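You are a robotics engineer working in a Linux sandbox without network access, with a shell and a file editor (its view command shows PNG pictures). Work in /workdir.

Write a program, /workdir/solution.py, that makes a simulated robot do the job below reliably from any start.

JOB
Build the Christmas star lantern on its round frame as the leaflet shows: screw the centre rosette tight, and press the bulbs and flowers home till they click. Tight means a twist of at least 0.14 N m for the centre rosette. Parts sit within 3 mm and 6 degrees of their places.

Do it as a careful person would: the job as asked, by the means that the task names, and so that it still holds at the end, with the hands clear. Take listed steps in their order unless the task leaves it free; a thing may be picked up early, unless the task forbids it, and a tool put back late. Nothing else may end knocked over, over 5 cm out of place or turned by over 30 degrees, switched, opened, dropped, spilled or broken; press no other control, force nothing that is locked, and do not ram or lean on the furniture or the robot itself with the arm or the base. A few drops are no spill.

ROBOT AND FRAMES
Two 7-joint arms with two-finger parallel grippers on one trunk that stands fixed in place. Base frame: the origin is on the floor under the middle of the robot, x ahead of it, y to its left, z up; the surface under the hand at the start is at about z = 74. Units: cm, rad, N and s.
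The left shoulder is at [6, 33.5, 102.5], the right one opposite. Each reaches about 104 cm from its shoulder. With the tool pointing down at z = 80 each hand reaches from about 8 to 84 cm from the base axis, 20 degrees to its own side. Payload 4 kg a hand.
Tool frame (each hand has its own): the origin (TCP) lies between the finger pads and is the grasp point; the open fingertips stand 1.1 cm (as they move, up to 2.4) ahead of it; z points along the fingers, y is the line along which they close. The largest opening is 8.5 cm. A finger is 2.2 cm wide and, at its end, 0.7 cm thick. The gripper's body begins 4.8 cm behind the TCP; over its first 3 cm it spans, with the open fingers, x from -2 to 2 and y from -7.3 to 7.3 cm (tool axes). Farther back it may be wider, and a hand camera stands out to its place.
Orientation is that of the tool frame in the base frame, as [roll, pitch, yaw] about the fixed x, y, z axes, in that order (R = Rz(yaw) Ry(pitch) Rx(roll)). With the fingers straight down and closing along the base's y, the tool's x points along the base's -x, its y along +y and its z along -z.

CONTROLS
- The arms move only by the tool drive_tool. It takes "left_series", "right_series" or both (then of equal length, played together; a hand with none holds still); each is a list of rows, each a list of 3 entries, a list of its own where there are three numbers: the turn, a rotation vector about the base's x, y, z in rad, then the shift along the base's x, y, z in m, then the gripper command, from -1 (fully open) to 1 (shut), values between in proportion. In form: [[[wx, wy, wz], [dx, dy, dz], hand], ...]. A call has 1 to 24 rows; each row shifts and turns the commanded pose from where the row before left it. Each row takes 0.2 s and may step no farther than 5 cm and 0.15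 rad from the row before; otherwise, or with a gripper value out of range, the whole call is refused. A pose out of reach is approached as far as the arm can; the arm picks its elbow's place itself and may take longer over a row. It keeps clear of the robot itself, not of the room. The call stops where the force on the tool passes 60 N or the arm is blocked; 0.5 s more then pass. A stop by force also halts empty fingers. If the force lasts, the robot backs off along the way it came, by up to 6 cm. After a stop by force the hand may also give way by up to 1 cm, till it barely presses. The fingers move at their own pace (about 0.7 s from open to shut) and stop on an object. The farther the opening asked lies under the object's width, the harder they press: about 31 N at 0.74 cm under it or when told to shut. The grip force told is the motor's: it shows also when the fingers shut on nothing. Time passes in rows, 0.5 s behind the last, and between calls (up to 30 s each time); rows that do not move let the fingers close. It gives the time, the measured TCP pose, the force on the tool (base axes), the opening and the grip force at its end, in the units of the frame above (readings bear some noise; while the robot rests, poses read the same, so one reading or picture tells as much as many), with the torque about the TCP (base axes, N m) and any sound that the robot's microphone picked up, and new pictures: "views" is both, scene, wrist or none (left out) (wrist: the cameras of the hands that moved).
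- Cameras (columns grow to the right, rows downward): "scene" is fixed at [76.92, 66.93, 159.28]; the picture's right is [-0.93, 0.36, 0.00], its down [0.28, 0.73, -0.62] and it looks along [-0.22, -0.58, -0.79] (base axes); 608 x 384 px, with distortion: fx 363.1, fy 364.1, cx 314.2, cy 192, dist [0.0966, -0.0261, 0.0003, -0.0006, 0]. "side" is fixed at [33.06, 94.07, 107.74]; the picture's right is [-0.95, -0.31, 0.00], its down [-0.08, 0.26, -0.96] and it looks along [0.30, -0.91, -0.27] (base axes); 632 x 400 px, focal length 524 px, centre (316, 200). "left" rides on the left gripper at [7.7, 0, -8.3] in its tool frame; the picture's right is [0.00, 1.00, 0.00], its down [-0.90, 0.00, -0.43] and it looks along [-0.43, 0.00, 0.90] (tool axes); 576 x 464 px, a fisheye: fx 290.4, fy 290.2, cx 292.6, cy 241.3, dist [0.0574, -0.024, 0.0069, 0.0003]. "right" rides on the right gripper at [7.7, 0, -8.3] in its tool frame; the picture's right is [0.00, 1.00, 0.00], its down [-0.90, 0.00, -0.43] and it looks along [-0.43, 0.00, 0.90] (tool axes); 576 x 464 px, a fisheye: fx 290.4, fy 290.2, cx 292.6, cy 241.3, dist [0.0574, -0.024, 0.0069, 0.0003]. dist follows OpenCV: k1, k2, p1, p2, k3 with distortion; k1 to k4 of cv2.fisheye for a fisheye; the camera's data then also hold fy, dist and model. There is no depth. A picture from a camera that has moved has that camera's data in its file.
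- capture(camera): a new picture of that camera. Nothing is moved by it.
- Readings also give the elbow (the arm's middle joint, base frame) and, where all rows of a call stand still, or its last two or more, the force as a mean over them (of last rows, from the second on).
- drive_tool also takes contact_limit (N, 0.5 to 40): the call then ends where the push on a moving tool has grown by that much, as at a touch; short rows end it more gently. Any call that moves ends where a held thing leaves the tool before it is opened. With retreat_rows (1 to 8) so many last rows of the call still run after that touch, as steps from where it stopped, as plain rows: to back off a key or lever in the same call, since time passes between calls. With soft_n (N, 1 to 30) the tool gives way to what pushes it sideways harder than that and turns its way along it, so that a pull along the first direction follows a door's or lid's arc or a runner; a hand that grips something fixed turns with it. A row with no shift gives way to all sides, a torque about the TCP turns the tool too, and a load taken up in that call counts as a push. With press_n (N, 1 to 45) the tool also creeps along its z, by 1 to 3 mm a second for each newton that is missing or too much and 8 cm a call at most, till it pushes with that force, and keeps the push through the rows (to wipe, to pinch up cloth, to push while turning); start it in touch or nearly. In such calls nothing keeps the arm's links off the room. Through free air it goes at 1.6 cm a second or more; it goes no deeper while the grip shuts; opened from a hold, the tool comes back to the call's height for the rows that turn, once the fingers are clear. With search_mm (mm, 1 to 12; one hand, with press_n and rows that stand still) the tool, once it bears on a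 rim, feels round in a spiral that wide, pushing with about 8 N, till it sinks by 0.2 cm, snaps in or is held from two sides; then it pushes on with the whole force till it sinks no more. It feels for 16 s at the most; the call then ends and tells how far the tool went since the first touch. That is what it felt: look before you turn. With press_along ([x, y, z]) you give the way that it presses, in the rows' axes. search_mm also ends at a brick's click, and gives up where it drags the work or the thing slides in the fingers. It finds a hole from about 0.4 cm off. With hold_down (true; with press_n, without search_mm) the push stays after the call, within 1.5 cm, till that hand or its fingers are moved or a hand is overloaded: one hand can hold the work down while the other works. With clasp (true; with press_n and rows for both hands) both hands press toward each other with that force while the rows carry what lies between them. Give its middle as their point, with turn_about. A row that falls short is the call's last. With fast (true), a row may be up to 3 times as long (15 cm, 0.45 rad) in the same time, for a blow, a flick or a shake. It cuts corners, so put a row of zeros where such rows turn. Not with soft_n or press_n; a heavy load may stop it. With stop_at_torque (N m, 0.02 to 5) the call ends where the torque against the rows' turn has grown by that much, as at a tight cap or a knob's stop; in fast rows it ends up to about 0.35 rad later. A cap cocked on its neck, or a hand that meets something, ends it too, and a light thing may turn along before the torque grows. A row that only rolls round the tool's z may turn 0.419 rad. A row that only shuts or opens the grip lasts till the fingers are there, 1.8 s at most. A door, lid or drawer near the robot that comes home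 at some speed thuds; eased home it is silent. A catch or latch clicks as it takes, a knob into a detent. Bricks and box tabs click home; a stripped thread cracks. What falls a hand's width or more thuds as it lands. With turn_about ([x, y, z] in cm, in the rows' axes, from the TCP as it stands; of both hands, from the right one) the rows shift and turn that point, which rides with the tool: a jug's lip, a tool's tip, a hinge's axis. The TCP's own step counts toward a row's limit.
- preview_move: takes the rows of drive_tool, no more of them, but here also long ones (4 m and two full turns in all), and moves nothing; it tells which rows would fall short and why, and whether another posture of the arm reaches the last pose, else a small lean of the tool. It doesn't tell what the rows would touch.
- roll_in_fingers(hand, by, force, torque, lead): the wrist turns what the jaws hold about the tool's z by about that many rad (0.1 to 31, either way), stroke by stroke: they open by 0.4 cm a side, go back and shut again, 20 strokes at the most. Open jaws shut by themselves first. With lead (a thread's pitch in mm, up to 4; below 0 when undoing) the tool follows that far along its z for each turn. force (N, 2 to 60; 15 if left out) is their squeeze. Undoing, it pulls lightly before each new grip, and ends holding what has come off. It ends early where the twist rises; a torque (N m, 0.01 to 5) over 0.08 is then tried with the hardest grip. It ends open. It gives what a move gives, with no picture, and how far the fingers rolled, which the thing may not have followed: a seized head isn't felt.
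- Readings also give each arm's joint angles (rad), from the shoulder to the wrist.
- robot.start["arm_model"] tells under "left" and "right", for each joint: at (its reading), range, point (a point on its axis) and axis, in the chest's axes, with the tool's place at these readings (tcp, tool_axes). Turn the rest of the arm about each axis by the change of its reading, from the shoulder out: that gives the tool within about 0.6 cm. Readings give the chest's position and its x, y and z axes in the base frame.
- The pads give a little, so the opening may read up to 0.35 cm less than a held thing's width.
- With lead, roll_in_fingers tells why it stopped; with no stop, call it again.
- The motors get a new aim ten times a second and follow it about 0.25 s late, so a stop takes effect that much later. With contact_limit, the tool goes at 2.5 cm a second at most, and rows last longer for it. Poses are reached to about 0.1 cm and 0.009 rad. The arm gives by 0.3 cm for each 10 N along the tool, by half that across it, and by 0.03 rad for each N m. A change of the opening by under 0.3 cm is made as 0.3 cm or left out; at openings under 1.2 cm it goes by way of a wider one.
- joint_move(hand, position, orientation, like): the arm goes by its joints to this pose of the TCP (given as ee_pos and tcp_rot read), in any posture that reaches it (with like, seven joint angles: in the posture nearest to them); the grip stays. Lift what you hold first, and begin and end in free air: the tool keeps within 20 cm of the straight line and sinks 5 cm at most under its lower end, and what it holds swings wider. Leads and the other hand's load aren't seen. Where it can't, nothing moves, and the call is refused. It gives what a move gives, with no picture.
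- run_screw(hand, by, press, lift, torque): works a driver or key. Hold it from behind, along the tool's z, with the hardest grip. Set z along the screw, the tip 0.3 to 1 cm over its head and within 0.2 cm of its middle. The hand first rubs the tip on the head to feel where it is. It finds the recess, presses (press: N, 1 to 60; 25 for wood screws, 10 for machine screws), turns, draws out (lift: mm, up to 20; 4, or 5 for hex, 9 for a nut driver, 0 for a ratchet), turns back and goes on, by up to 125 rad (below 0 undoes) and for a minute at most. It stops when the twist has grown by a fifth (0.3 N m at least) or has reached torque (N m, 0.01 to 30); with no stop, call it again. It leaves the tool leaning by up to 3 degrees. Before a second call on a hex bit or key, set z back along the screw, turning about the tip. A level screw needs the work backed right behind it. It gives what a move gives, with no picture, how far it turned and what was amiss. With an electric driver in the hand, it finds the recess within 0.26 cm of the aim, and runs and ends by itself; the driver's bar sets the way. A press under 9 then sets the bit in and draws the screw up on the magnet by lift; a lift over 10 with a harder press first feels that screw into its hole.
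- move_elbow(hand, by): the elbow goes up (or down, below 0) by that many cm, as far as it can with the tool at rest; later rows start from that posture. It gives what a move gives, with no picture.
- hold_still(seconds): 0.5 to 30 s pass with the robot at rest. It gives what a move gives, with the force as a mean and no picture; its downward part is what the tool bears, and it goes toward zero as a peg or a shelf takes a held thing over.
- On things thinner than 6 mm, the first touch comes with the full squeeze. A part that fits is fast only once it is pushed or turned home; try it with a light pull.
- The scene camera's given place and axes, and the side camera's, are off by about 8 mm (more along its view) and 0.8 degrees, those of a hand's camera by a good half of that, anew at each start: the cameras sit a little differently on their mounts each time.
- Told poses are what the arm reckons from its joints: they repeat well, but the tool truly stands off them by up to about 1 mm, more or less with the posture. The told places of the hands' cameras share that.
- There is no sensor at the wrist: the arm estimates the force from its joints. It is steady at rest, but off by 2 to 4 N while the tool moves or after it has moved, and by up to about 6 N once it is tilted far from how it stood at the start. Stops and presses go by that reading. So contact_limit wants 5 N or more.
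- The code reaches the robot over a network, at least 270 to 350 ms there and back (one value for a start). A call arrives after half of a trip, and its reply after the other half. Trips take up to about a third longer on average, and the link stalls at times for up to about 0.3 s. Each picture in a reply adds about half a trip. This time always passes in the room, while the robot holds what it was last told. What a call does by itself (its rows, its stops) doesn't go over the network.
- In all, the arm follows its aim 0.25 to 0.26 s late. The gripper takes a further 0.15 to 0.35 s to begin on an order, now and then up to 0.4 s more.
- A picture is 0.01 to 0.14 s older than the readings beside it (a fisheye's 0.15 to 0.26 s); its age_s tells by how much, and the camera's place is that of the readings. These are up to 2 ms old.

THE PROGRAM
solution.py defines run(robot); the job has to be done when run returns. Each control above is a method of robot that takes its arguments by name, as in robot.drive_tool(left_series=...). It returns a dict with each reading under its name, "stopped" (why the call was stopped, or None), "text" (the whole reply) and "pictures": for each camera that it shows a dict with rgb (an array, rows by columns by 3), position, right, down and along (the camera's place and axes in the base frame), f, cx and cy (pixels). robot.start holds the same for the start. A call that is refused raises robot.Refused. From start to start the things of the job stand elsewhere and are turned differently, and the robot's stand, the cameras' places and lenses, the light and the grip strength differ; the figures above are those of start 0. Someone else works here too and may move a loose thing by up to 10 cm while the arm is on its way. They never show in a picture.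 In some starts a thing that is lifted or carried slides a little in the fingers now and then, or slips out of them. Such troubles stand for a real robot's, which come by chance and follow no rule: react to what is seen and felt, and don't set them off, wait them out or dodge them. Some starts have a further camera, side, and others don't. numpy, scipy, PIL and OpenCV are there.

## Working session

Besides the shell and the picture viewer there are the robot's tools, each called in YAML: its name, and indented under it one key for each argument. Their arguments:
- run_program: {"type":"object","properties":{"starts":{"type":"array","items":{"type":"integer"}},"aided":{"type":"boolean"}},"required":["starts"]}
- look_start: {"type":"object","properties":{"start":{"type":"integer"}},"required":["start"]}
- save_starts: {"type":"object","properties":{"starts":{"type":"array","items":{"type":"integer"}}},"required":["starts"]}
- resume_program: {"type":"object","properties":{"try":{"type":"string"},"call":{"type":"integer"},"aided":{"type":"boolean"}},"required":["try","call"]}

Start 0 reads:
time_s: 0.0
left_ee_pos: [51.84, 16.22, 103.37]
left_tcp_rot: [-3.14, -0.002, -3.138]
left_ft_force: [0.0, 0.0, 0.0]
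left_moment: [0.0, 0.0, 0.0]
left_gripper_width: 8.51
left_grip_force: 0.0
left_joint angles: [-0.075, 0.541, -0.731, 1.309, 0.353, 1.421, 2.503]
left_elbow: [27.2, 35.31, 138.78]
right_ee_pos: [48.91, -23.71, 99.01]
right_tcp_rot: [3.14, 0.002, -3.14]
right_ft_force: [0.0, 0.0, 0.0]
right_moment: [0.0, 0.0, 0.0]
right_gripper_width: 8.51
right_grip_force: 0.0
right_joint angles: [-0.463, 0.59, -1.098, 1.576, 0.539, 1.307, 2.433]
right_elbow: [26.1, -44.0, 137.69]
chest position: [0.0, -0.0, 102.48]
chest axes: [[1.0, 0.0, 0.0], [0.0, 1.0, 0.0], [0.0, 0.0, 1.0]]
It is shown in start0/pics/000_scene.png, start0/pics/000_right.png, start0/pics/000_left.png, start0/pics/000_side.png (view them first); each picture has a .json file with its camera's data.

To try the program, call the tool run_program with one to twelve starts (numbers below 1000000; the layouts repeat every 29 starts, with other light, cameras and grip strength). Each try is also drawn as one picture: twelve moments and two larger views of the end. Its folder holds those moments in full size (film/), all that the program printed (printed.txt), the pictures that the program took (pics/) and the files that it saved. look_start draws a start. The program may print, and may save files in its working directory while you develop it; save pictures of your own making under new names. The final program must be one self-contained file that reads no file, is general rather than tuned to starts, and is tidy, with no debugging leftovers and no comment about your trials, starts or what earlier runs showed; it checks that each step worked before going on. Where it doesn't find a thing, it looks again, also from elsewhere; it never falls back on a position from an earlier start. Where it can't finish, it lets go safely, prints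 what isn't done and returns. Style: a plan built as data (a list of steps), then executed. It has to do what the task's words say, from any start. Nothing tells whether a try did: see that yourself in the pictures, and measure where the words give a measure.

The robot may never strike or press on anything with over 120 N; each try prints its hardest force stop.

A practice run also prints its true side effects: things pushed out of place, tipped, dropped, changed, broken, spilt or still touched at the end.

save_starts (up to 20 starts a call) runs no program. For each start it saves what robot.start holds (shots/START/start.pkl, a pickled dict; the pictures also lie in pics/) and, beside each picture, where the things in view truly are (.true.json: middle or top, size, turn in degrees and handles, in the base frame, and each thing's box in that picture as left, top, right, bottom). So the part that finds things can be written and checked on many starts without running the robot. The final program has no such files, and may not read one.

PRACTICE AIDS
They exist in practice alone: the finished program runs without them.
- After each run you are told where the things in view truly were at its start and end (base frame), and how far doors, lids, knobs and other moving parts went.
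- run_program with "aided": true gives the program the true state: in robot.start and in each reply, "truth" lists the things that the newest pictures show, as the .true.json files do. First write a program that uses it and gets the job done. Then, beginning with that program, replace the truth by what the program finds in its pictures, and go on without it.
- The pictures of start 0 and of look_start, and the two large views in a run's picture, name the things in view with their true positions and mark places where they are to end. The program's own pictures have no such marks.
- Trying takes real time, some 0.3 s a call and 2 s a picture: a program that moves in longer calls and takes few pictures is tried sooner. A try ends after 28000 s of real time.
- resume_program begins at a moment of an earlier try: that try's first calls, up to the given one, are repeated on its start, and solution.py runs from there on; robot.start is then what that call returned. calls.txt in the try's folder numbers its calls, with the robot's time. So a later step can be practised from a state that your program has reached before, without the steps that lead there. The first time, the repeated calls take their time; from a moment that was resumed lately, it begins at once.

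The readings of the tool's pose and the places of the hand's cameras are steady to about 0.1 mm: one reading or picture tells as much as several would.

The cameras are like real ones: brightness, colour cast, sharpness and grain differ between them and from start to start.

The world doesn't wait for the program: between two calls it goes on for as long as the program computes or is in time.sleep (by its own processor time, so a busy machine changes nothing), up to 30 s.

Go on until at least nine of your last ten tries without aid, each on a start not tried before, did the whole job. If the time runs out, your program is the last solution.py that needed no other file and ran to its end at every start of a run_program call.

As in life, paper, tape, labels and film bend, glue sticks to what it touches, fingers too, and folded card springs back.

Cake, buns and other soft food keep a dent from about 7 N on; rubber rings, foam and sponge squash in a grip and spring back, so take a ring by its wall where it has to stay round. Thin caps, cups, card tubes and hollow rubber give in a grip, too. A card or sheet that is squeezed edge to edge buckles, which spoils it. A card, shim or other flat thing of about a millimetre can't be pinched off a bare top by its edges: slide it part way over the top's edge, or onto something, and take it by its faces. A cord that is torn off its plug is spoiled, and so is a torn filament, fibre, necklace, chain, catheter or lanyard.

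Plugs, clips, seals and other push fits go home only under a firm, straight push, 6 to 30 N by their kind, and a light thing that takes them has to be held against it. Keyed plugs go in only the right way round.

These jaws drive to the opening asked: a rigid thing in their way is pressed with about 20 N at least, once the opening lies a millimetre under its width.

```bash
cd /workdir; ls -laR . | head -50; cat start0/pics/*.json; nproc; free -g; python3 -c "import cv2, numpy, scipy; print(cv2.__version__, numpy.__version__, scipy.__version__)"
```

```text
.:
total 16
drwxr-xr-x  4 agent agent 4096 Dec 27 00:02 .
drwxr-xr-x 22 root  root  4096 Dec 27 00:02 ..
drwxr-xr-x  2 agent agent 4096 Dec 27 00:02 pics
drwxr-xr-x  3 agent agent 4096 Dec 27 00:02 start0

./pics:
total 8
drwxr-xr-x 2 agent agent 4096 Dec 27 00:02 .
drwxr-xr-x 4 agent agent 4096 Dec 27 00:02 ..

./start0:
total 12
drwxr-xr-x 3 agent agent 4096 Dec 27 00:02 .
drwxr-xr-x 4 agent agent 4096 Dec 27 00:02 ..
drwxr-xr-x 2 agent agent 4096 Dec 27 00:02 pics

./start0/pics:
total 1528
drwxr-xr-x 2 agent agent   4096 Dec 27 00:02 .
drwxr-xr-x 3 agent agent   4096 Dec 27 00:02 ..
-rw-r--r-- 1 agent agent    268 Jan  1  1970 000_left.json
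-rw-r--r-- 1 agent agent 451427 Jan  1  1970 000_left.png
-rw-r--r-- 1 agent agent    267 Jan  1  1970 000_right.json
-rw-r--r-- 1 agent agent 337698 Jan  1  1970 000_right.png
-rw-r--r-- 1 agent agent    273 Jan  1  1970 000_scene.json
-rw-r--r-- 1 agent agent 361821 Jan  1  1970 000_scene.png
-rw-r--r-- 1 agent agent    197 Jan  1  1970 000_side.json
-rw-r--r-- 1 agent agent 379792 Jan  1  1970 000_side.png
{"position": [44.14, 16.17, 111.62], "right": [-0.0028, 1.0, -0.0035], "down": [0.9033, 0.004, 0.4289], "along": [0.4289, -0.002, -0.9033], "f": 290.4, "cx": 292.6, "cy": 241.3, "fy": 290.2, "dist": [0.0574, -0.024, 0.0069, 0.0003], "model": "fisheye", "age_s": 0.214}{"position": [41.12, -23.71, 107.26], "right": [-0.0007, 1.0, -0.0], "down": [0.9025, 0.0006, 0.4308], "along": [0.4308, 0.0003, -0.9025], "f": 290.4, "cx": 292.6, "cy": 241.3, "fy": 290.2, "dist": [0.0574, -0.024, 0.0069, 0.0003], "model": "fisheye", "age_s": 0.188}{"position": [76.92, 66.93, 159.28], "right": [-0.9334, 0.3588, 0.0], "down": [0.2824, 0.7346, -0.617], "along": [-0.2214, -0.5759, -0.787], "f": 363.1, "cx": 314.2, "cy": 192.0, "fy": 364.1, "dist": [0.0966, -0.0261, 0.0003, -0.0006, 0], "model": "radial", "age_s": 0.037}{"position": [33.06, 94.07, 107.74], "right": [-0.9509, -0.3094, 0.0], "down": [-0.0844, 0.2593, -0.9621], "along": [0.2977, -0.9149, -0.2727], "f": 524.2, "cx": 316.0, "cy": 200.0, "age_s": 0.028}2
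               total        used        free      shared  buff/cache   available
Mem:               3           0           3           0           0           3
Swap:              0           0           0
4.12.0 2.3.5 1.16.1
```

View /workdir/start0/pics/000_scene.png

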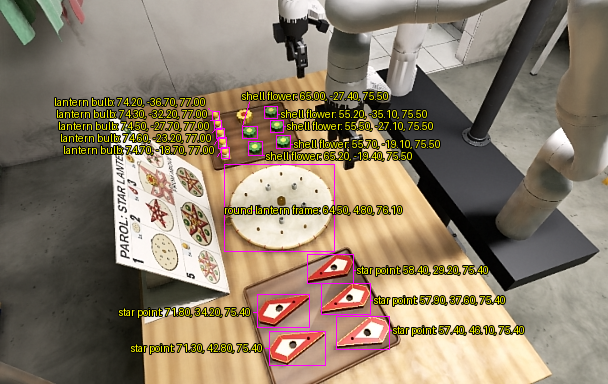

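View /workdir/start0/pics/000_right.png

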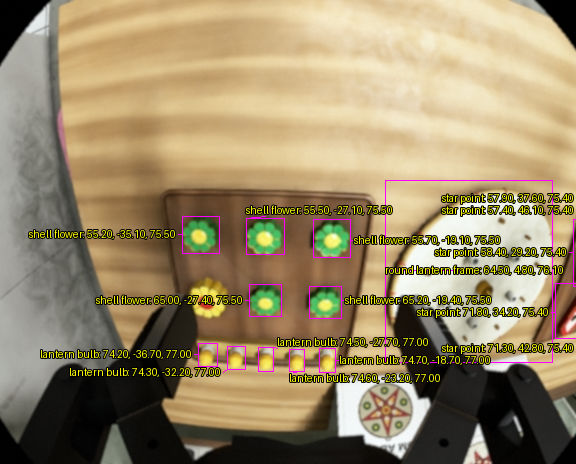

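View /workdir/start0/pics/000_left.png

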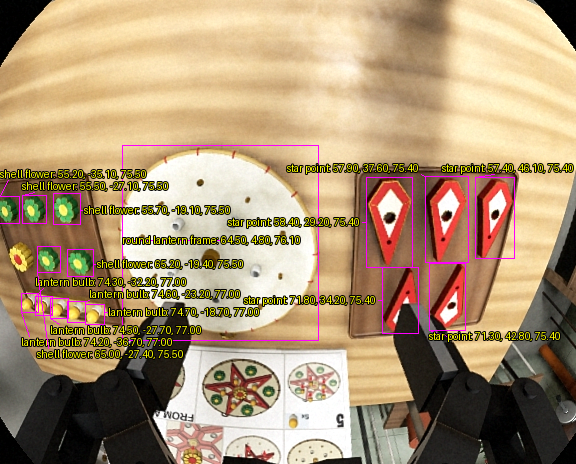

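View /workdir/start0/pics/000_side.png

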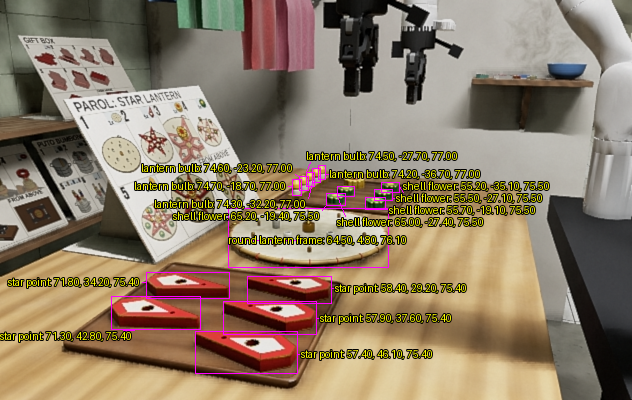

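save_starts:
  starts: [0,1,2,3,4,5,6,7,8,9,10,11,12,13,14,15,16,17,18,19]

```text
shots/0: start.pkl, pics/000_scene.true.json, pics/000_right.true.json, pics/000_left.true.json, pics/000_side.true.json
shots/1: start.pkl, pics/000_scene.true.json, pics/000_right.true.json, pics/000_left.true.json, pics/000_side.true.json
shots/2: start.pkl, pics/000_scene.true.json, pics/000_right.true.json, pics/000_left.true.json, pics/000_side.true.json
shots/3: start.pkl, pics/000_scene.true.json, pics/000_right.true.json, pics/000_left.true.json, pics/000_side.true.json
shots/4: start.pkl, pics/000_scene.true.json, pics/000_right.true.json, pics/000_left.true.json, pics/000_side.true.json
shots/5: start.pkl, pics/000_scene.true.json, pics/000_right.true.json, pics/000_left.true.json, pics/000_side.true.json
shots/6: start.pkl, pics/000_scene.true.json, pics/000_right.true.json, pics/000_left.true.json, pics/000_side.true.json
shots/7: start.pkl, pics/000_scene.true.json, pics/000_right.true.json, pics/000_left.true.json, pics/000_side.true.json
shots/8: start.pkl, pics/000_scene.true.json, pics/000_right.true.json, pics/000_left.true.json, pics/000_side.true.json
shots/9: start.pkl, pics/000_scene.true.json, pics/000_right.true.json, pics/000_left.true.json, pics/000_side.true.json
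shots/10: start.pkl, pics/000_scene.true.json, pics/000_right.true.json, pics/000_left.true.json, pics/000_side.true.json
shots/11: start.pkl, pics/000_scene.true.json, pics/000_right.true.json, pics/000_left.true.json, pics/000_side.true.json
shots/12: start.pkl, pics/000_scene.true.json, pics/000_right.true.json, pics/000_left.true.json, pics/000_side.true.json
shots/13: start.pkl, pics/000_scene.true.json, pics/000_right.true.json, pics/000_left.true.json, pics/000_side.true.json
shots/14: start.pkl, pics/000_scene.true.json, pics/000_right.true.json, pics/000_left.true.json, pics/000_side.true.json
shots/15: start.pkl, pics/000_scene.true.json, pics/000_right.true.json, pics/000_left.true.json, pics/000_side.true.json
shots/16: start.pkl, pics/000_scene.true.json, pics/000_right.true.json, pics/000_left.true.json, pics/000_side.true.json
shots/17: start.pkl, pics/000_scene.true.json, pics/000_right.true.json, pics/000_left.true.json, pics/000_side.true.json
shots/18: start.pkl, pics/000_scene.true.json, pics/000_right.true.json, pics/000_left.true.json, pics/000_side.true.json
shots/19: start.pkl, pics/000_scene.true.json, pics/000_right.true.json, pics/000_left.true.json, pics/000_side.true.json
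```

```bash
cd /workdir; ls shots/0/pics; cat shots/0/pics/000_scene.true.json; echo; cat shots/0/pics/000_left.true.json; python3 -c "
import pickle
d=pickle.load(open('shots/0/start.pkl','rb'))
for k,v in d.items():
    if k=='pictures':
        for c,p in v.items(): print(c,{a:(b if a!='rgb' else b.shape) for a,b in p.items()})
    else: print(k,':',v)
"
```

```text
000_left.json
000_left.png
000_left.true.json
000_right.json
000_right.png
000_right.true.json
000_scene.json
000_scene.png
000_scene.true.json
000_side.json
000_side.png
000_side.true.json
{"time_s": 0.0, "things": [{"name": "round lantern frame", "centre": [64.5, 4.8, 76.1], "size": [29.6, 31.4, 4.2], "yaw": -88.0, "tilt": 0, "foot_top_z": [74.0, 78.2], "box": [224, 164, 334, 251]}, {"name": "star point", "centre": [57.4, 46.1, 75.4], "size": [5.9, 12.3, 1.6], "yaw": -90.0, "tilt": 0, "foot_top_z": [74.6, 76.2], "box": [336, 316, 389, 349]}, {"name": "star point", "centre": [57.9, 37.6, 75.4], "size": [5.9, 12.3, 1.6], "yaw": -87.0, "tilt": 0, "foot_top_z": [74.6, 76.2], "box": [321, 283, 370, 314]}, {"name": "star point", "centre": [58.4, 29.2, 75.4], "size": [5.9, 12.3, 1.6], "yaw": -84.0, "tilt": 0, "foot_top_z": [74.6, 76.2], "box": [307, 254, 353, 283]}, {"name": "star point", "centre": [71.3, 42.8, 75.4], "size": [5.9, 12.3, 1.6], "yaw": 90.0, "tilt": 0, "foot_top_z": [74.6, 76.2], "box": [269, 331, 325, 365]}, {"name": "star point", "centre": [71.8, 34.2, 75.4], "size": [5.9, 12.3, 1.6], "yaw": 93.0, "tilt": 0, "foot_top_z": [74.6, 76.2], "box": [257, 294, 309, 327]}, {"name": "lantern bulb", "centre": [74.7, -18.7, 77.0], "size": [2.0, 2.0, 4.5], "yaw": -92.0, "tilt": 0, "foot_top_z": [74.8, 79.3], "box": [221, 147, 229, 158]}, {"name": "shell flower", "centre": [55.7, -19.1, 75.5], "size": [4.3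, 4.3, 1.8], "yaw": -92.0, "tilt": 0, "foot_top_z": [74.6, 76.4], "box": [276, 135, 290, 148]}, {"name": "lantern bulb", "centre": [74.6, -23.2, 77.0], "size": [2.0, 2.0, 4.5], "yaw": -92.0, "tilt": 0, "foot_top_z": [74.8, 79.3], "box": [218, 137, 226, 148]}, {"name": "shell flower", "centre": [55.5, -27.1, 75.5], "size": [4.3, 4.3, 1.8], "yaw": -92.0, "tilt": 0, "foot_top_z": [74.6, 76.4], "box": [270, 120, 283, 132]}, {"name": "lantern bulb", "centre": [74.5, -27.7, 77.0], "size": [2.0, 2.0, 4.5], "yaw": -92.0, "tilt": 0, "foot_top_z": [74.8, 79.3], "box": [216, 128, 224, 138]}, {"name": "shell flower", "centre": [55.2, -35.1, 75.5], "size": [4.3, 4.3, 1.8], "yaw": -92.0, "tilt": 0, "foot_top_z": [74.6, 76.4], "box": [264, 106, 277, 118]}, {"name": "lantern bulb", "centre": [74.3, -32.2, 77.0], "size": [2.0, 2.0, 4.5], "yaw": -92.0, "tilt": 0, "foot_top_z": [74.8, 79.3], "box": [214, 120, 221, 129]}, {"name": "shell flower", "centre": [65.2, -19.4, 75.5], "size": [4.3, 4.3, 1.8], "yaw": -92.0, "tilt": 0, "foot_top_z": [74.6, 76.4], "box": [248, 141, 262, 155]}, {"name": "lantern bulb", "centre": [74.2, -36.7, 77.0], "size": [2.0, 2.0, 4.5], "yaw": -92.0, "tilt": 0, "foot_top_z": [74.8, 79.3], "box": [212, 111, 219, 120]}, {"name": "shell flower", "centre": [65.0, -27.4, 75.5], "size": [4.3, 4.3, 1.8], "yaw": -92.0, "tilt": 0, "foot_top_z": [74.6, 76.4], "box": [242, 126, 257, 138]}]}
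{"time_s": 0.0, "things": [{"name": "round lantern frame", "centre": [64.5, 4.8, 76.1], "size": [29.6, 31.4, 4.2], "yaw": -88.0, "tilt": 0, "foot_top_z": [74.0, 78.2], "box": [122, 145, 318, 340]}, {"name": "star point", "centre": [57.4, 46.1, 75.4], "size": [5.9, 12.3, 1.6], "yaw": -90.0, "tilt": 0, "foot_top_z": [74.6, 76.2], "box": [475, 177, 514, 258]}, {"name": "star point", "centre": [57.9, 37.6, 75.4], "size": [5.9, 12.3, 1.6], "yaw": -87.0, "tilt": 0, "foot_top_z": [74.6, 76.2], "box": [425, 176, 468, 262]}, {"name": "star point", "centre": [58.4, 29.2, 75.4], "size": [5.9, 12.3, 1.6], "yaw": -84.0, "tilt": 0, "foot_top_z": [74.6, 76.2], "box": [366, 177, 412, 267]}, {"name": "star point", "centre": [71.3, 42.8, 75.4], "size": [5.9, 12.3, 1.6], "yaw": 90.0, "tilt": 0, "foot_top_z": [74.6, 76.2], "box": [429, 263, 465, 330]}, {"name": "star point", "centre": [71.8, 34.2, 75.4], "size": [5.9, 12.3, 1.6], "yaw": 93.0, "tilt": 0, "foot_top_z": [74.6, 76.2], "box": [382, 267, 418, 333]}, {"name": "lantern bulb", "centre": [74.7, -18.7, 77.0], "size": [2.0, 2.0, 4.5], "yaw": -92.0, "tilt": 0, "foot_top_z": [74.8, 79.3], "box": [85, 304, 104, 324]}, {"name": "shell flower", "centre": [55.7, -19.1, 75.5], "size": [4.3, 4.3, 1.8], "yaw": -92.0, "tilt": 0, "foot_top_z": [74.6, 76.4], "box": [53, 193, 80, 224]}, {"name": "lantern bulb", "centre": [74.6, -23.2, 77.0], "size": [2.0, 2.0, 4.5], "yaw": -92.0, "tilt": 0, "foot_top_z": [74.8, 79.3], "box": [67, 301, 85, 322]}, {"name": "shell flower", "centre": [55.5, -27.1, 75.5], "size": [4.3, 4.3, 1.8], "yaw": -92.0, "tilt": 0, "foot_top_z": [74.6, 76.4], "box": [22, 195, 46, 223]}, {"name": "lantern bulb", "centre": [74.5, -27.7, 77.0], "size": [2.0, 2.0, 4.5], "yaw": -92.0, "tilt": 0, "foot_top_z": [74.8, 79.3], "box": [50,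 298, 68, 318]}, {"name": "shell flower", "centre": [55.2, -35.1, 75.5], "size": [4.3, 4.3, 1.8], "yaw": -92.0, "tilt": 0, "foot_top_z": [74.6, 76.4], "box": [-3, 196, 19, 223]}, {"name": "lantern bulb", "centre": [74.3, -32.2, 77.0], "size": [2.0, 2.0, 4.5], "yaw": -92.0, "tilt": 0, "foot_top_z": [74.8, 79.3], "box": [35, 296, 52, 315]}, {"name": "shell flower", "centre": [65.2, -19.4, 75.5], "size": [4.3, 4.3, 1.8], "yaw": -92.0, "tilt": 0, "foot_top_z": [74.6, 76.4], "box": [67, 249, 93, 276]}, {"name": "lantern bulb", "centre": [74.2, -36.7, 77.0], "size": [2.0, 2.0, 4.5], "yaw": -92.0, "tilt": 0, "foot_top_z": [74.8, 79.3], "box": [21, 293, 38, 312]}, {"name": "shell flower", "centre": [65.0, -27.4, 75.5], "size": [4.3, 4.3, 1.8], "yaw": -92.0, "tilt": 0, "foot_top_z": [74.6, 76.4], "box": [37, 246, 60, 272]}]}stopped : None
text : time_s: 0.0
left_ee_pos: [51.84, 16.22, 103.37]
left_tcp_rot: [-3.14, -0.002, -3.138]
left_ft_force: [0.0, 0.0, 0.0]
left_moment: [0.0, 0.0, 0.0]
left_gripper_width: 8.51
left_grip_force: 0.0
left_joint angles: [-0.075, 0.541, -0.731, 1.309, 0.353, 1.421, 2.503]
left_elbow: [27.2, 35.31, 138.78]
right_ee_pos: [48.91, -23.71, 99.01]
right_tcp_rot: [3.14, 0.002, -3.14]
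right_ft_force: [0.0, 0.0, 0.0]
right_moment: [0.0, 0.0, 0.0]
right_gripper_width: 8.51
right_grip_force: 0.0
right_joint angles: [-0.463, 0.59, -1.098, 1.576, 0.539, 1.307, 2.433]
right_elbow: [26.1, -44.0, 137.69]
chest position: [0.0, -0.0, 102.48]
chest axes: [[1.0, 0.0, 0.0], [0.0, 1.0, 0.0], [0.0, 0.0, 1.0]]
time_s : 0.0
left_ee_pos : [51.84, 16.22, 103.37]
left_tcp_rot : [-3.14, -0.002, -3.138]
left_ft_force : [0.0, 0.0, 0.0]
left_moment : [0.0, 0.0, 0.0]
left_gripper_width : 8.51
left_grip_force : 0.0
left_joint angles : [-0.075, 0.541, -0.731, 1.309, 0.353, 1.421, 2.503]
left_elbow : [27.2, 35.31, 138.78]
right_ee_pos : [48.91, -23.71, 99.01]
right_tcp_rot : [3.14, 0.002, -3.14]
right_ft_force : [0.0, 0.0, 0.0]
right_moment : [0.0, 0.0, 0.0]
right_gripper_width : 8.51
right_grip_force : 0.0
right_joint angles : [-0.463, 0.59, -1.098, 1.576, 0.539, 1.307, 2.433]
right_elbow : [26.1, -44.0, 137.69]
chest position : [0.0, -0.0, 102.48]
chest axes : [[1.0, 0.0, 0.0], [0.0, 1.0, 0.0], [0.0, 0.0, 1.0]]
scene {'position': array([ 76.92,  66.93, 159.28]), 'right': array([-0.9334,  0.3588,  0.    ]), 'down': array([ 0.2824,  0.7346, -0.617 ]), 'along': array([-0.2214, -0.5759, -0.787 ]), 'f': 363.1, 'cx': 314.2, 'cy': 192.0, 'fy': 364.1, 'dist': array([ 0.0966, -0.0261,  0.0003, -0.0006,  0.    ]), 'model': 'radial', 'age_s': 0.037, 'rgb': (384, 608, 3)}
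right {'position': array([ 41.12, -23.71, 107.26]), 'right': array([-7.e-04,  1.e+00, -0.e+00]), 'down': array([9.025e-01, 6.000e-04, 4.308e-01]), 'along': array([ 4.308e-01,  3.000e-04, -9.025e-01]), 'f': 290.4, 'cx': 292.6, 'cy': 241.3, 'fy': 290.2, 'dist': array([ 0.0574, -0.024 ,  0.0069,  0.0003]), 'model': 'fisheye', 'age_s': 0.188, 'rgb': (464, 576, 3)}
left {'position': array([ 44.14,  16.17, 111.62]), 'right': array([-0.0028,  1.    , -0.0035]), 'down': array([0.9033, 0.004 , 0.4289]), 'along': array([ 0.4289, -0.002 , -0.9033]), 'f': 290.4, 'cx': 292.6, 'cy': 241.3, 'fy': 290.2, 'dist': array([ 0.0574, -0.024 ,  0.0069,  0.0003]), 'model': 'fisheye', 'age_s': 0.214, 'rgb': (464, 576, 3)}
side {'position': array([ 33.06,  94.07, 107.74]), 'right': array([-0.9509, -0.3094,  0.    ]), 'down': array([-0.0844,  0.2593, -0.9621]), 'along': array([ 0.2977, -0.9149, -0.2727]), 'f': 524.2, 'cx': 316.0, 'cy': 200.0, 'age_s': 0.028, 'rgb': (400, 632, 3)}
arm_model : {'left': {'at': [-0.07505, 0.5414, -0.73164, 1.30882, 0.35308, 1.42105, 2.50263], 'range': [[-3.05433, 3.05433], [-2.19911, 2.19911], [-3.05433, 3.05433], [0.03491, 2.53073], [-3.05433, 3.05433], [-2.04204, 2.04204], [-3.05433, 3.05433]], 'point': [[6.0, 33.0, -12.84], [5.96, 33.54, 0.0], [16.72, 34.98, 18.03], [27.21, 35.3, 36.28], [43.46, 22.56, 33.4], [51.88, 16.32, 31.83], [51.85, 16.27, 15.08]], 'axis': [[0.0, 0.0, -1.0], [-0.075, 0.9972, 0.0], [0.5139, 0.0387, 0.857], [0.5151, 0.785, -0.3443], [0.7957, -0.5872, -0.1485], [0.5935, 0.8048, -0.0026], [-0.001, -0.0024, -1.0]], 'slides': [False, False, False, False, False, False, False], 'tcp': [51.84, 16.23, 0.88], 'tool_axes': [[-1.0, -0.0035, 0.001], [-0.0035, 1.0, -0.0024], [-0.001, -0.0024, -1.0]]}, 'right': {'at': [-0.46234, 0.59044, -1.09834, 1.57656,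 0.53913, 1.30795, 2.43299], 'range': [[-3.05433, 3.05433], [-2.19911, 2.19911], [-3.05433, 3.05433], [0.03491, 2.53073], [-3.05433, 3.05433], [-2.04204, 2.04204], [-3.05433, 3.05433]], 'point': [[6.0, -33.0, -12.84], [5.76, -33.48, 0.0], [15.96, -39.28, 17.48], [26.15, -44.03, 35.27], [41.13, -30.44, 30.2], [48.88, -23.75, 27.47], [48.89, -23.72, 10.72]], 'axis': [[0.0, 0.0, 1.0], [0.4461, 0.895, 0.0], [-0.4983, 0.2484, -0.8307], [-0.459, 0.7372, 0.4958], [-0.7327, -0.6297, 0.2581], [-0.6519, 0.7583, -0.0003], [-0.0015, -0.0009, 1.0]], 'slides': [False, False, False, False, False, False, False], 'tcp': [48.91, -23.71, -3.48], 'tool_axes': [[-1.0, -0.0014, -0.0015], [-0.0014, 1.0, 0.0009], [0.0015, 0.0009, -1.0]]}}
```

save_starts:
  starts: [20,21,22,23,24,25,26,27,28]

```text
shots/20: start.pkl, pics/000_scene.true.json, pics/000_right.true.json, pics/000_left.true.json, pics/000_side.true.json
shots/21: start.pkl, pics/000_scene.true.json, pics/000_right.true.json, pics/000_left.true.json, pics/000_side.true.json
shots/22: start.pkl, pics/000_scene.true.json, pics/000_right.true.json, pics/000_left.true.json, pics/000_side.true.json
shots/23: start.pkl, pics/000_scene.true.json, pics/000_right.true.json, pics/000_left.true.json, pics/000_side.true.json
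shots/24: start.pkl, pics/000_scene.true.json, pics/000_right.true.json, pics/000_left.true.json, pics/000_side.true.json
shots/25: start.pkl, pics/000_scene.true.json, pics/000_right.true.json, pics/000_left.true.json, pics/000_side.true.json
shots/26: start.pkl, pics/000_scene.true.json, pics/000_right.true.json, pics/000_left.true.json, pics/000_side.true.json
shots/27: start.pkl, pics/000_scene.true.json, pics/000_right.true.json, pics/000_left.true.json, pics/000_side.true.json
shots/28: start.pkl, pics/000_scene.true.json, pics/000_right.true.json, pics/000_left.true.json, pics/000_side.true.json
```

```bash
cd /workdir; mkdir -p dev; cat > dev/mont.py <<'E'
import sys, cv2, numpy as np
def mont(files, out, cols, scale=1.0, labels=None):
    ims=[cv2.imread(f) if isinstance(f,str) else f for f in files]
    h=max(i.shape[0] for i in ims); w=max(i.shape[1] for i in ims)
    rows=(len(ims)+cols-1)//cols
    M=np.zeros((rows*h,cols*w,3),np.uint8)
    for k,i in enumerate(ims):
        i=i.copy()
        if labels: cv2.putText(i,str(labels[k]),(5,20),0,0.7,(255,0,255),2)
        M[k//cols*h:k//cols*h+i.shape[0],k%cols*w:k%cols*w+i.shape[1]]=i
    M=cv2.resize(M,None,fx=scale,fy=scale,interpolation=cv2.INTER_AREA if scale<1 else cv2.INTER_CUBIC)
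    cv2.imwrite(out,M)
E
python3 -c "
import sys; sys.path.insert(0,'dev')
from mont import *
mont([f'shots/{i}/pics/000_scene.png' for i in range(12)],'dev/m1.png',3,1.0,list(range(12)))
mont([f'shots/{i}/pics/000_left.png' for i in range(12)],'dev/m2.png',4,0.85,list(range(12)))
import json,pickle,glob
for i in range(29):
    d=pickle.load(open(f'shots/{i}/start.pkl','rb'))
    th={}
    for f in glob.glob(f'shots/{i}/pics/*.true.json'):
        for t in json.load(open(f))['things']:
            th[(t['name'],tuple(t['centre']))]=t
    from collections import Counter
    c=Counter(k[0] for k in th)
    fr=[t for k,t in th.items() if 'frame' in k[0]][0]
    print(i,list(d['pictures']),dict(c),fr['centre'],fr['size'],fr['yaw'],fr['foot_top_z'],d['left_ee_pos'],d['right_ee_pos'],d['chest position'])
"
```

```text
0 ['scene', 'right', 'left', 'side'] {'round lantern frame': 1, 'star point': 5, 'lantern bulb': 5, 'shell flower': 5} [64.5, 4.8, 76.1] [29.6, 31.4, 4.2] -88.0 [74.0, 78.2] [51.84, 16.22, 103.37] [48.91, -23.71, 99.01] [0.0, -0.0, 102.48]
1 ['scene', 'right', 'left', 'side'] {'round lantern frame': 1, 'star point': 5, 'lantern bulb': 5, 'shell flower': 5} [65.0, 11.1, 76.1] [29.6, 31.4, 4.2] -93.0 [74.0, 78.2] [43.71, 14.31, 104.47] [48.53, -24.52, 105.6] [0.01, -0.01, 102.48]
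2 ['scene', 'right', 'left', 'side'] {'round lantern frame': 1, 'star point': 5, 'lantern bulb': 5, 'shell flower': 5} [60.3, 9.7, 76.1] [29.6, 31.4, 4.2] -92.0 [74.0, 78.2] [51.54, 17.25, 102.97] [54.48, -34.63, 99.98] [0.01, -0.01, 102.48]
3 ['scene', 'right', 'left', 'side'] {'round lantern frame': 1, 'star point': 5, 'lantern bulb': 5, 'shell flower': 5} [59.6, 15.0, 76.1] [29.6, 31.4, 4.2] -88.0 [74.0, 78.2] [51.48, 26.72, 102.33] [50.26, -20.8, 105.25] [-0.01, 0.0, 102.48]
4 ['scene', 'right', 'left', 'side'] {'round lantern frame': 1, 'star point': 5, 'lantern bulb': 5, 'shell flower': 5} [59.0, 10.5, 76.1] [29.6, 31.4, 4.2] -89.0 [74.0, 78.2] [50.89, 18.84, 102.85] [47.19, -26.96, 105.48] [0.0, -0.0, 102.47]
5 ['scene', 'right', 'left', 'side'] {'round lantern frame': 1, 'star point': 5, 'lantern bulb': 5, 'shell flower': 5} [63.7, 10.3, 76.1] [29.6, 31.4, 4.2] -95.0 [74.0, 78.2] [51.09, 18.53, 103.32] [42.56, -17.52, 108.8] [-0.0, 0.01, 102.47]
6 ['scene', 'right', 'left', 'side'] {'round lantern frame': 1, 'star point': 5, 'lantern bulb': 5, 'shell flower': 5} [59.8, 0.1, 76.1] [29.6, 31.4, 4.2] -88.0 [74.0, 78.2] [45.21, 8.29, 108.06] [49.57, -38.41, 100.29] [-0.0, -0.0, 102.49]
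7 ['scene', 'right', 'left', 'side'] {'round lantern frame': 1, 'star point': 5, 'lantern bulb': 5, 'shell flower': 5} [64.3, 4.4, 76.1] [29.6, 31.4, 4.2] -89.0 [74.0, 78.2] [43.47, 14.96, 105.45] [46.17, -28.72, 105.82] [0.0, -0.0, 102.47]
8 ['scene', 'right', 'left', 'side'] {'round lantern frame': 1, 'star point': 5, 'lantern bulb': 5, 'shell flower': 5} [65.5, 10.5, 76.1] [29.6, 31.4, 4.2] -90.0 [74.0, 78.2] [43.02, 16.27, 108.84] [53.88, -32.12, 99.53] [0.0, -0.0, 102.47]
9 ['scene', 'right', 'left', 'side'] {'round lantern frame': 1, 'star point': 5, 'lantern bulb': 5, 'shell flower': 5} [64.1, 5.1, 76.1] [29.6, 31.4, 4.2] -91.0 [74.0, 78.2] [45.15, 8.86, 108.99] [52.02, -36.36, 104.73] [0.0, 0.0, 102.48]
10 ['scene', 'right', 'left', 'side'] {'round lantern frame': 1, 'star point': 5, 'lantern bulb': 5, 'shell flower': 5} [59.4, 11.7, 76.1] [29.6, 31.4, 4.2] -90.0 [74.0, 78.2] [52.53, 13.82, 101.1] [51.22, -26.26, 99.47] [0.0, 0.02, 102.49]
11 ['scene', 'right', 'left', 'side'] {'round lantern frame': 1, 'star point': 5, 'lantern bulb': 5, 'shell flower': 5} [58.5, 10.4, 76.1] [29.6, 31.4, 4.2] -87.0 [74.0, 78.2] [51.38, 17.5, 99.6] [48.58, -24.3, 99.82] [0.02, 0.01, 102.47]
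12 ['scene', 'right', 'left', 'side'] {'round lantern frame': 1, 'star point': 5, 'lantern bulb': 5, 'shell flower': 5} [65.2, 9.0, 76.1] [29.6, 31.4, 4.2] -90.0 [74.0, 78.2] [52.36, 14.57, 98.06] [46.7, -27.77, 103.67] [-0.0, -0.01, 102.48]
13 ['scene', 'right', 'left', 'side'] {'round lantern frame': 1, 'star point': 5, 'lantern bulb': 5, 'shell flower': 5} [60.3, 10.7, 76.1] [29.6, 31.4, 4.2] -87.0 [74.0, 78.2] [49.5, 22.37, 105.73] [48.15, -25.23, 106.73] [-0.01, -0.0, 102.48]
14 ['scene', 'right', 'left', 'side'] {'round lantern frame': 1, 'star point': 5, 'lantern bulb': 5, 'shell flower': 5} [59.7, 10.7, 76.1] [29.6, 31.4, 4.2] -86.0 [74.0, 78.2] [51.85, 16.32, 102.59] [50.46, -20.19, 103.02] [-0.0, 0.0, 102.46]
15 ['scene', 'right', 'left', 'side'] {'round lantern frame': 1, 'star point': 5, 'lantern bulb': 5, 'shell flower': 5} [70.8, 5.5, 76.1] [29.6, 31.4, 4.2] -90.0 [74.0, 78.2] [43.64, 14.6, 104.9] [47.05, -27.3, 106.26] [0.01, -0.01, 102.48]
16 ['scene', 'right', 'left', 'side'] {'round lantern frame': 1, 'star point': 5, 'lantern bulb': 5, 'shell flower': 5} [64.5, -0.3, 76.1] [29.6, 31.4, 4.2] -87.0 [74.0, 78.2] [53.22, 10.77, 100.14] [51.06, -36.33, 98.08] [-0.01, 0.0, 102.47]
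17 ['scene', 'right', 'left', 'side'] {'round lantern frame': 1, 'star point': 5, 'lantern bulb': 5, 'shell flower': 5} [64.6, -5.3, 76.1] [29.6, 31.4, 4.2] -91.0 [74.0, 78.2] [37.57, 2.56, 104.1] [50.45, -37.27, 101.53] [-0.01, -0.01, 102.48]
18 ['scene', 'right', 'left', 'side'] {'round lantern frame': 1, 'star point': 5, 'lantern bulb': 5, 'shell flower': 5} [65.4, 10.4, 76.1] [29.6, 31.4, 4.2] -87.0 [74.0, 78.2] [50.38, 20.59, 99.98] [48.04, -25.42, 99.21] [0.01, -0.01, 102.48]
19 ['scene', 'right', 'left', 'side'] {'round lantern frame': 1, 'star point': 5, 'lantern bulb': 5, 'shell flower': 5} [64.8, 15.3, 76.1] [29.6, 31.4, 4.2] -88.0 [74.0, 78.2] [47.98, 25.48, 104.03] [49.39, -22.73, 98.87] [0.01, -0.01, 102.48]
20 ['scene', 'right', 'left', 'side'] {'round lantern frame': 1, 'star point': 5, 'lantern bulb': 5, 'shell flower': 5} [65.4, 6.3, 76.1] [29.6, 31.4, 4.2] -91.0 [74.0, 78.2] [51.97, 15.89, 102.65] [49.31, -22.94, 101.81] [-0.0, 0.0, 102.49]
21 ['scene', 'right', 'left', 'side'] {'round lantern frame': 1, 'star point': 5, 'lantern bulb': 5, 'shell flower': 5} [59.5, -5.6, 76.1] [29.6, 31.4, 4.2] -90.0 [74.0, 78.2] [37.61, 0.93, 103.99] [46.22, -37.77, 108.47] [-0.0, 0.01, 102.48]
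22 ['scene', 'right', 'left', 'side'] {'round lantern frame': 1, 'star point': 5, 'lantern bulb': 5, 'shell flower': 5} [65.5, 5.5, 76.1] [29.6, 31.4, 4.2] -90.0 [74.0, 78.2] [52.6, 13.7, 99.1] [45.24, -30.08, 103.61] [0.01, -0.0, 102.48]
23 ['scene', 'right', 'left', 'side'] {'round lantern frame': 1, 'star point': 5, 'lantern bulb': 5, 'shell flower': 5} [65.0, 15.1, 76.1] [29.6, 31.4, 4.2] -91.0 [74.0, 78.2] [48.98, 23.55, 103.0] [49.19, -23.11, 99.76] [0.01, -0.01, 102.49]
24 ['scene', 'right', 'left', 'side'] {'round lantern frame': 1, 'star point': 5, 'lantern bulb': 5, 'shell flower': 5} [65.2, 4.3, 76.1] [29.6, 31.4, 4.2] -92.0 [74.0, 78.2] [52.84, 12.49, 98.2] [48.61, -24.36, 106.84] [-0.01, -0.01, 102.49]
25 ['scene', 'right', 'left', 'side'] {'round lantern frame': 1, 'star point': 5, 'lantern bulb': 5, 'shell flower': 5} [59.3, 10.0, 76.1] [29.6, 31.4, 4.2] -92.0 [74.0, 78.2] [43.73, 14.21, 106.15] [49.16, -23.22, 106.49] [-0.01, 0.02, 102.49]
26 ['scene', 'right', 'left', 'side'] {'round lantern frame': 1, 'star point': 5, 'lantern bulb': 5, 'shell flower': 5} [65.1, 6.1, 76.1] [29.6, 31.4, 4.2] -93.0 [74.0, 78.2] [43.03, 16.2, 105.61] [48.0, -25.39, 105.68] [-0.0, -0.01, 102.49]
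27 ['scene', 'right', 'left', 'side'] {'round lantern frame': 1, 'star point': 5, 'lantern bulb': 5, 'shell flower': 5} [65.2, 5.2, 76.1] [29.6, 31.4, 4.2] -90.0 [74.0, 78.2] [51.13, 18.45, 98.46] [47.11, -27.1, 105.18] [0.02, -0.01, 102.48]
28 ['scene', 'right', 'left', 'side'] {'round lantern frame': 1, 'star point': 5, 'lantern bulb': 5, 'shell flower': 5} [58.7, 9.8, 76.1] [29.6, 31.4, 4.2] -88.0 [74.0, 78.2] [49.59, 22.2, 99.5] [48.7, -24.13, 106.04] [-0.01, -0.02, 102.49]
```

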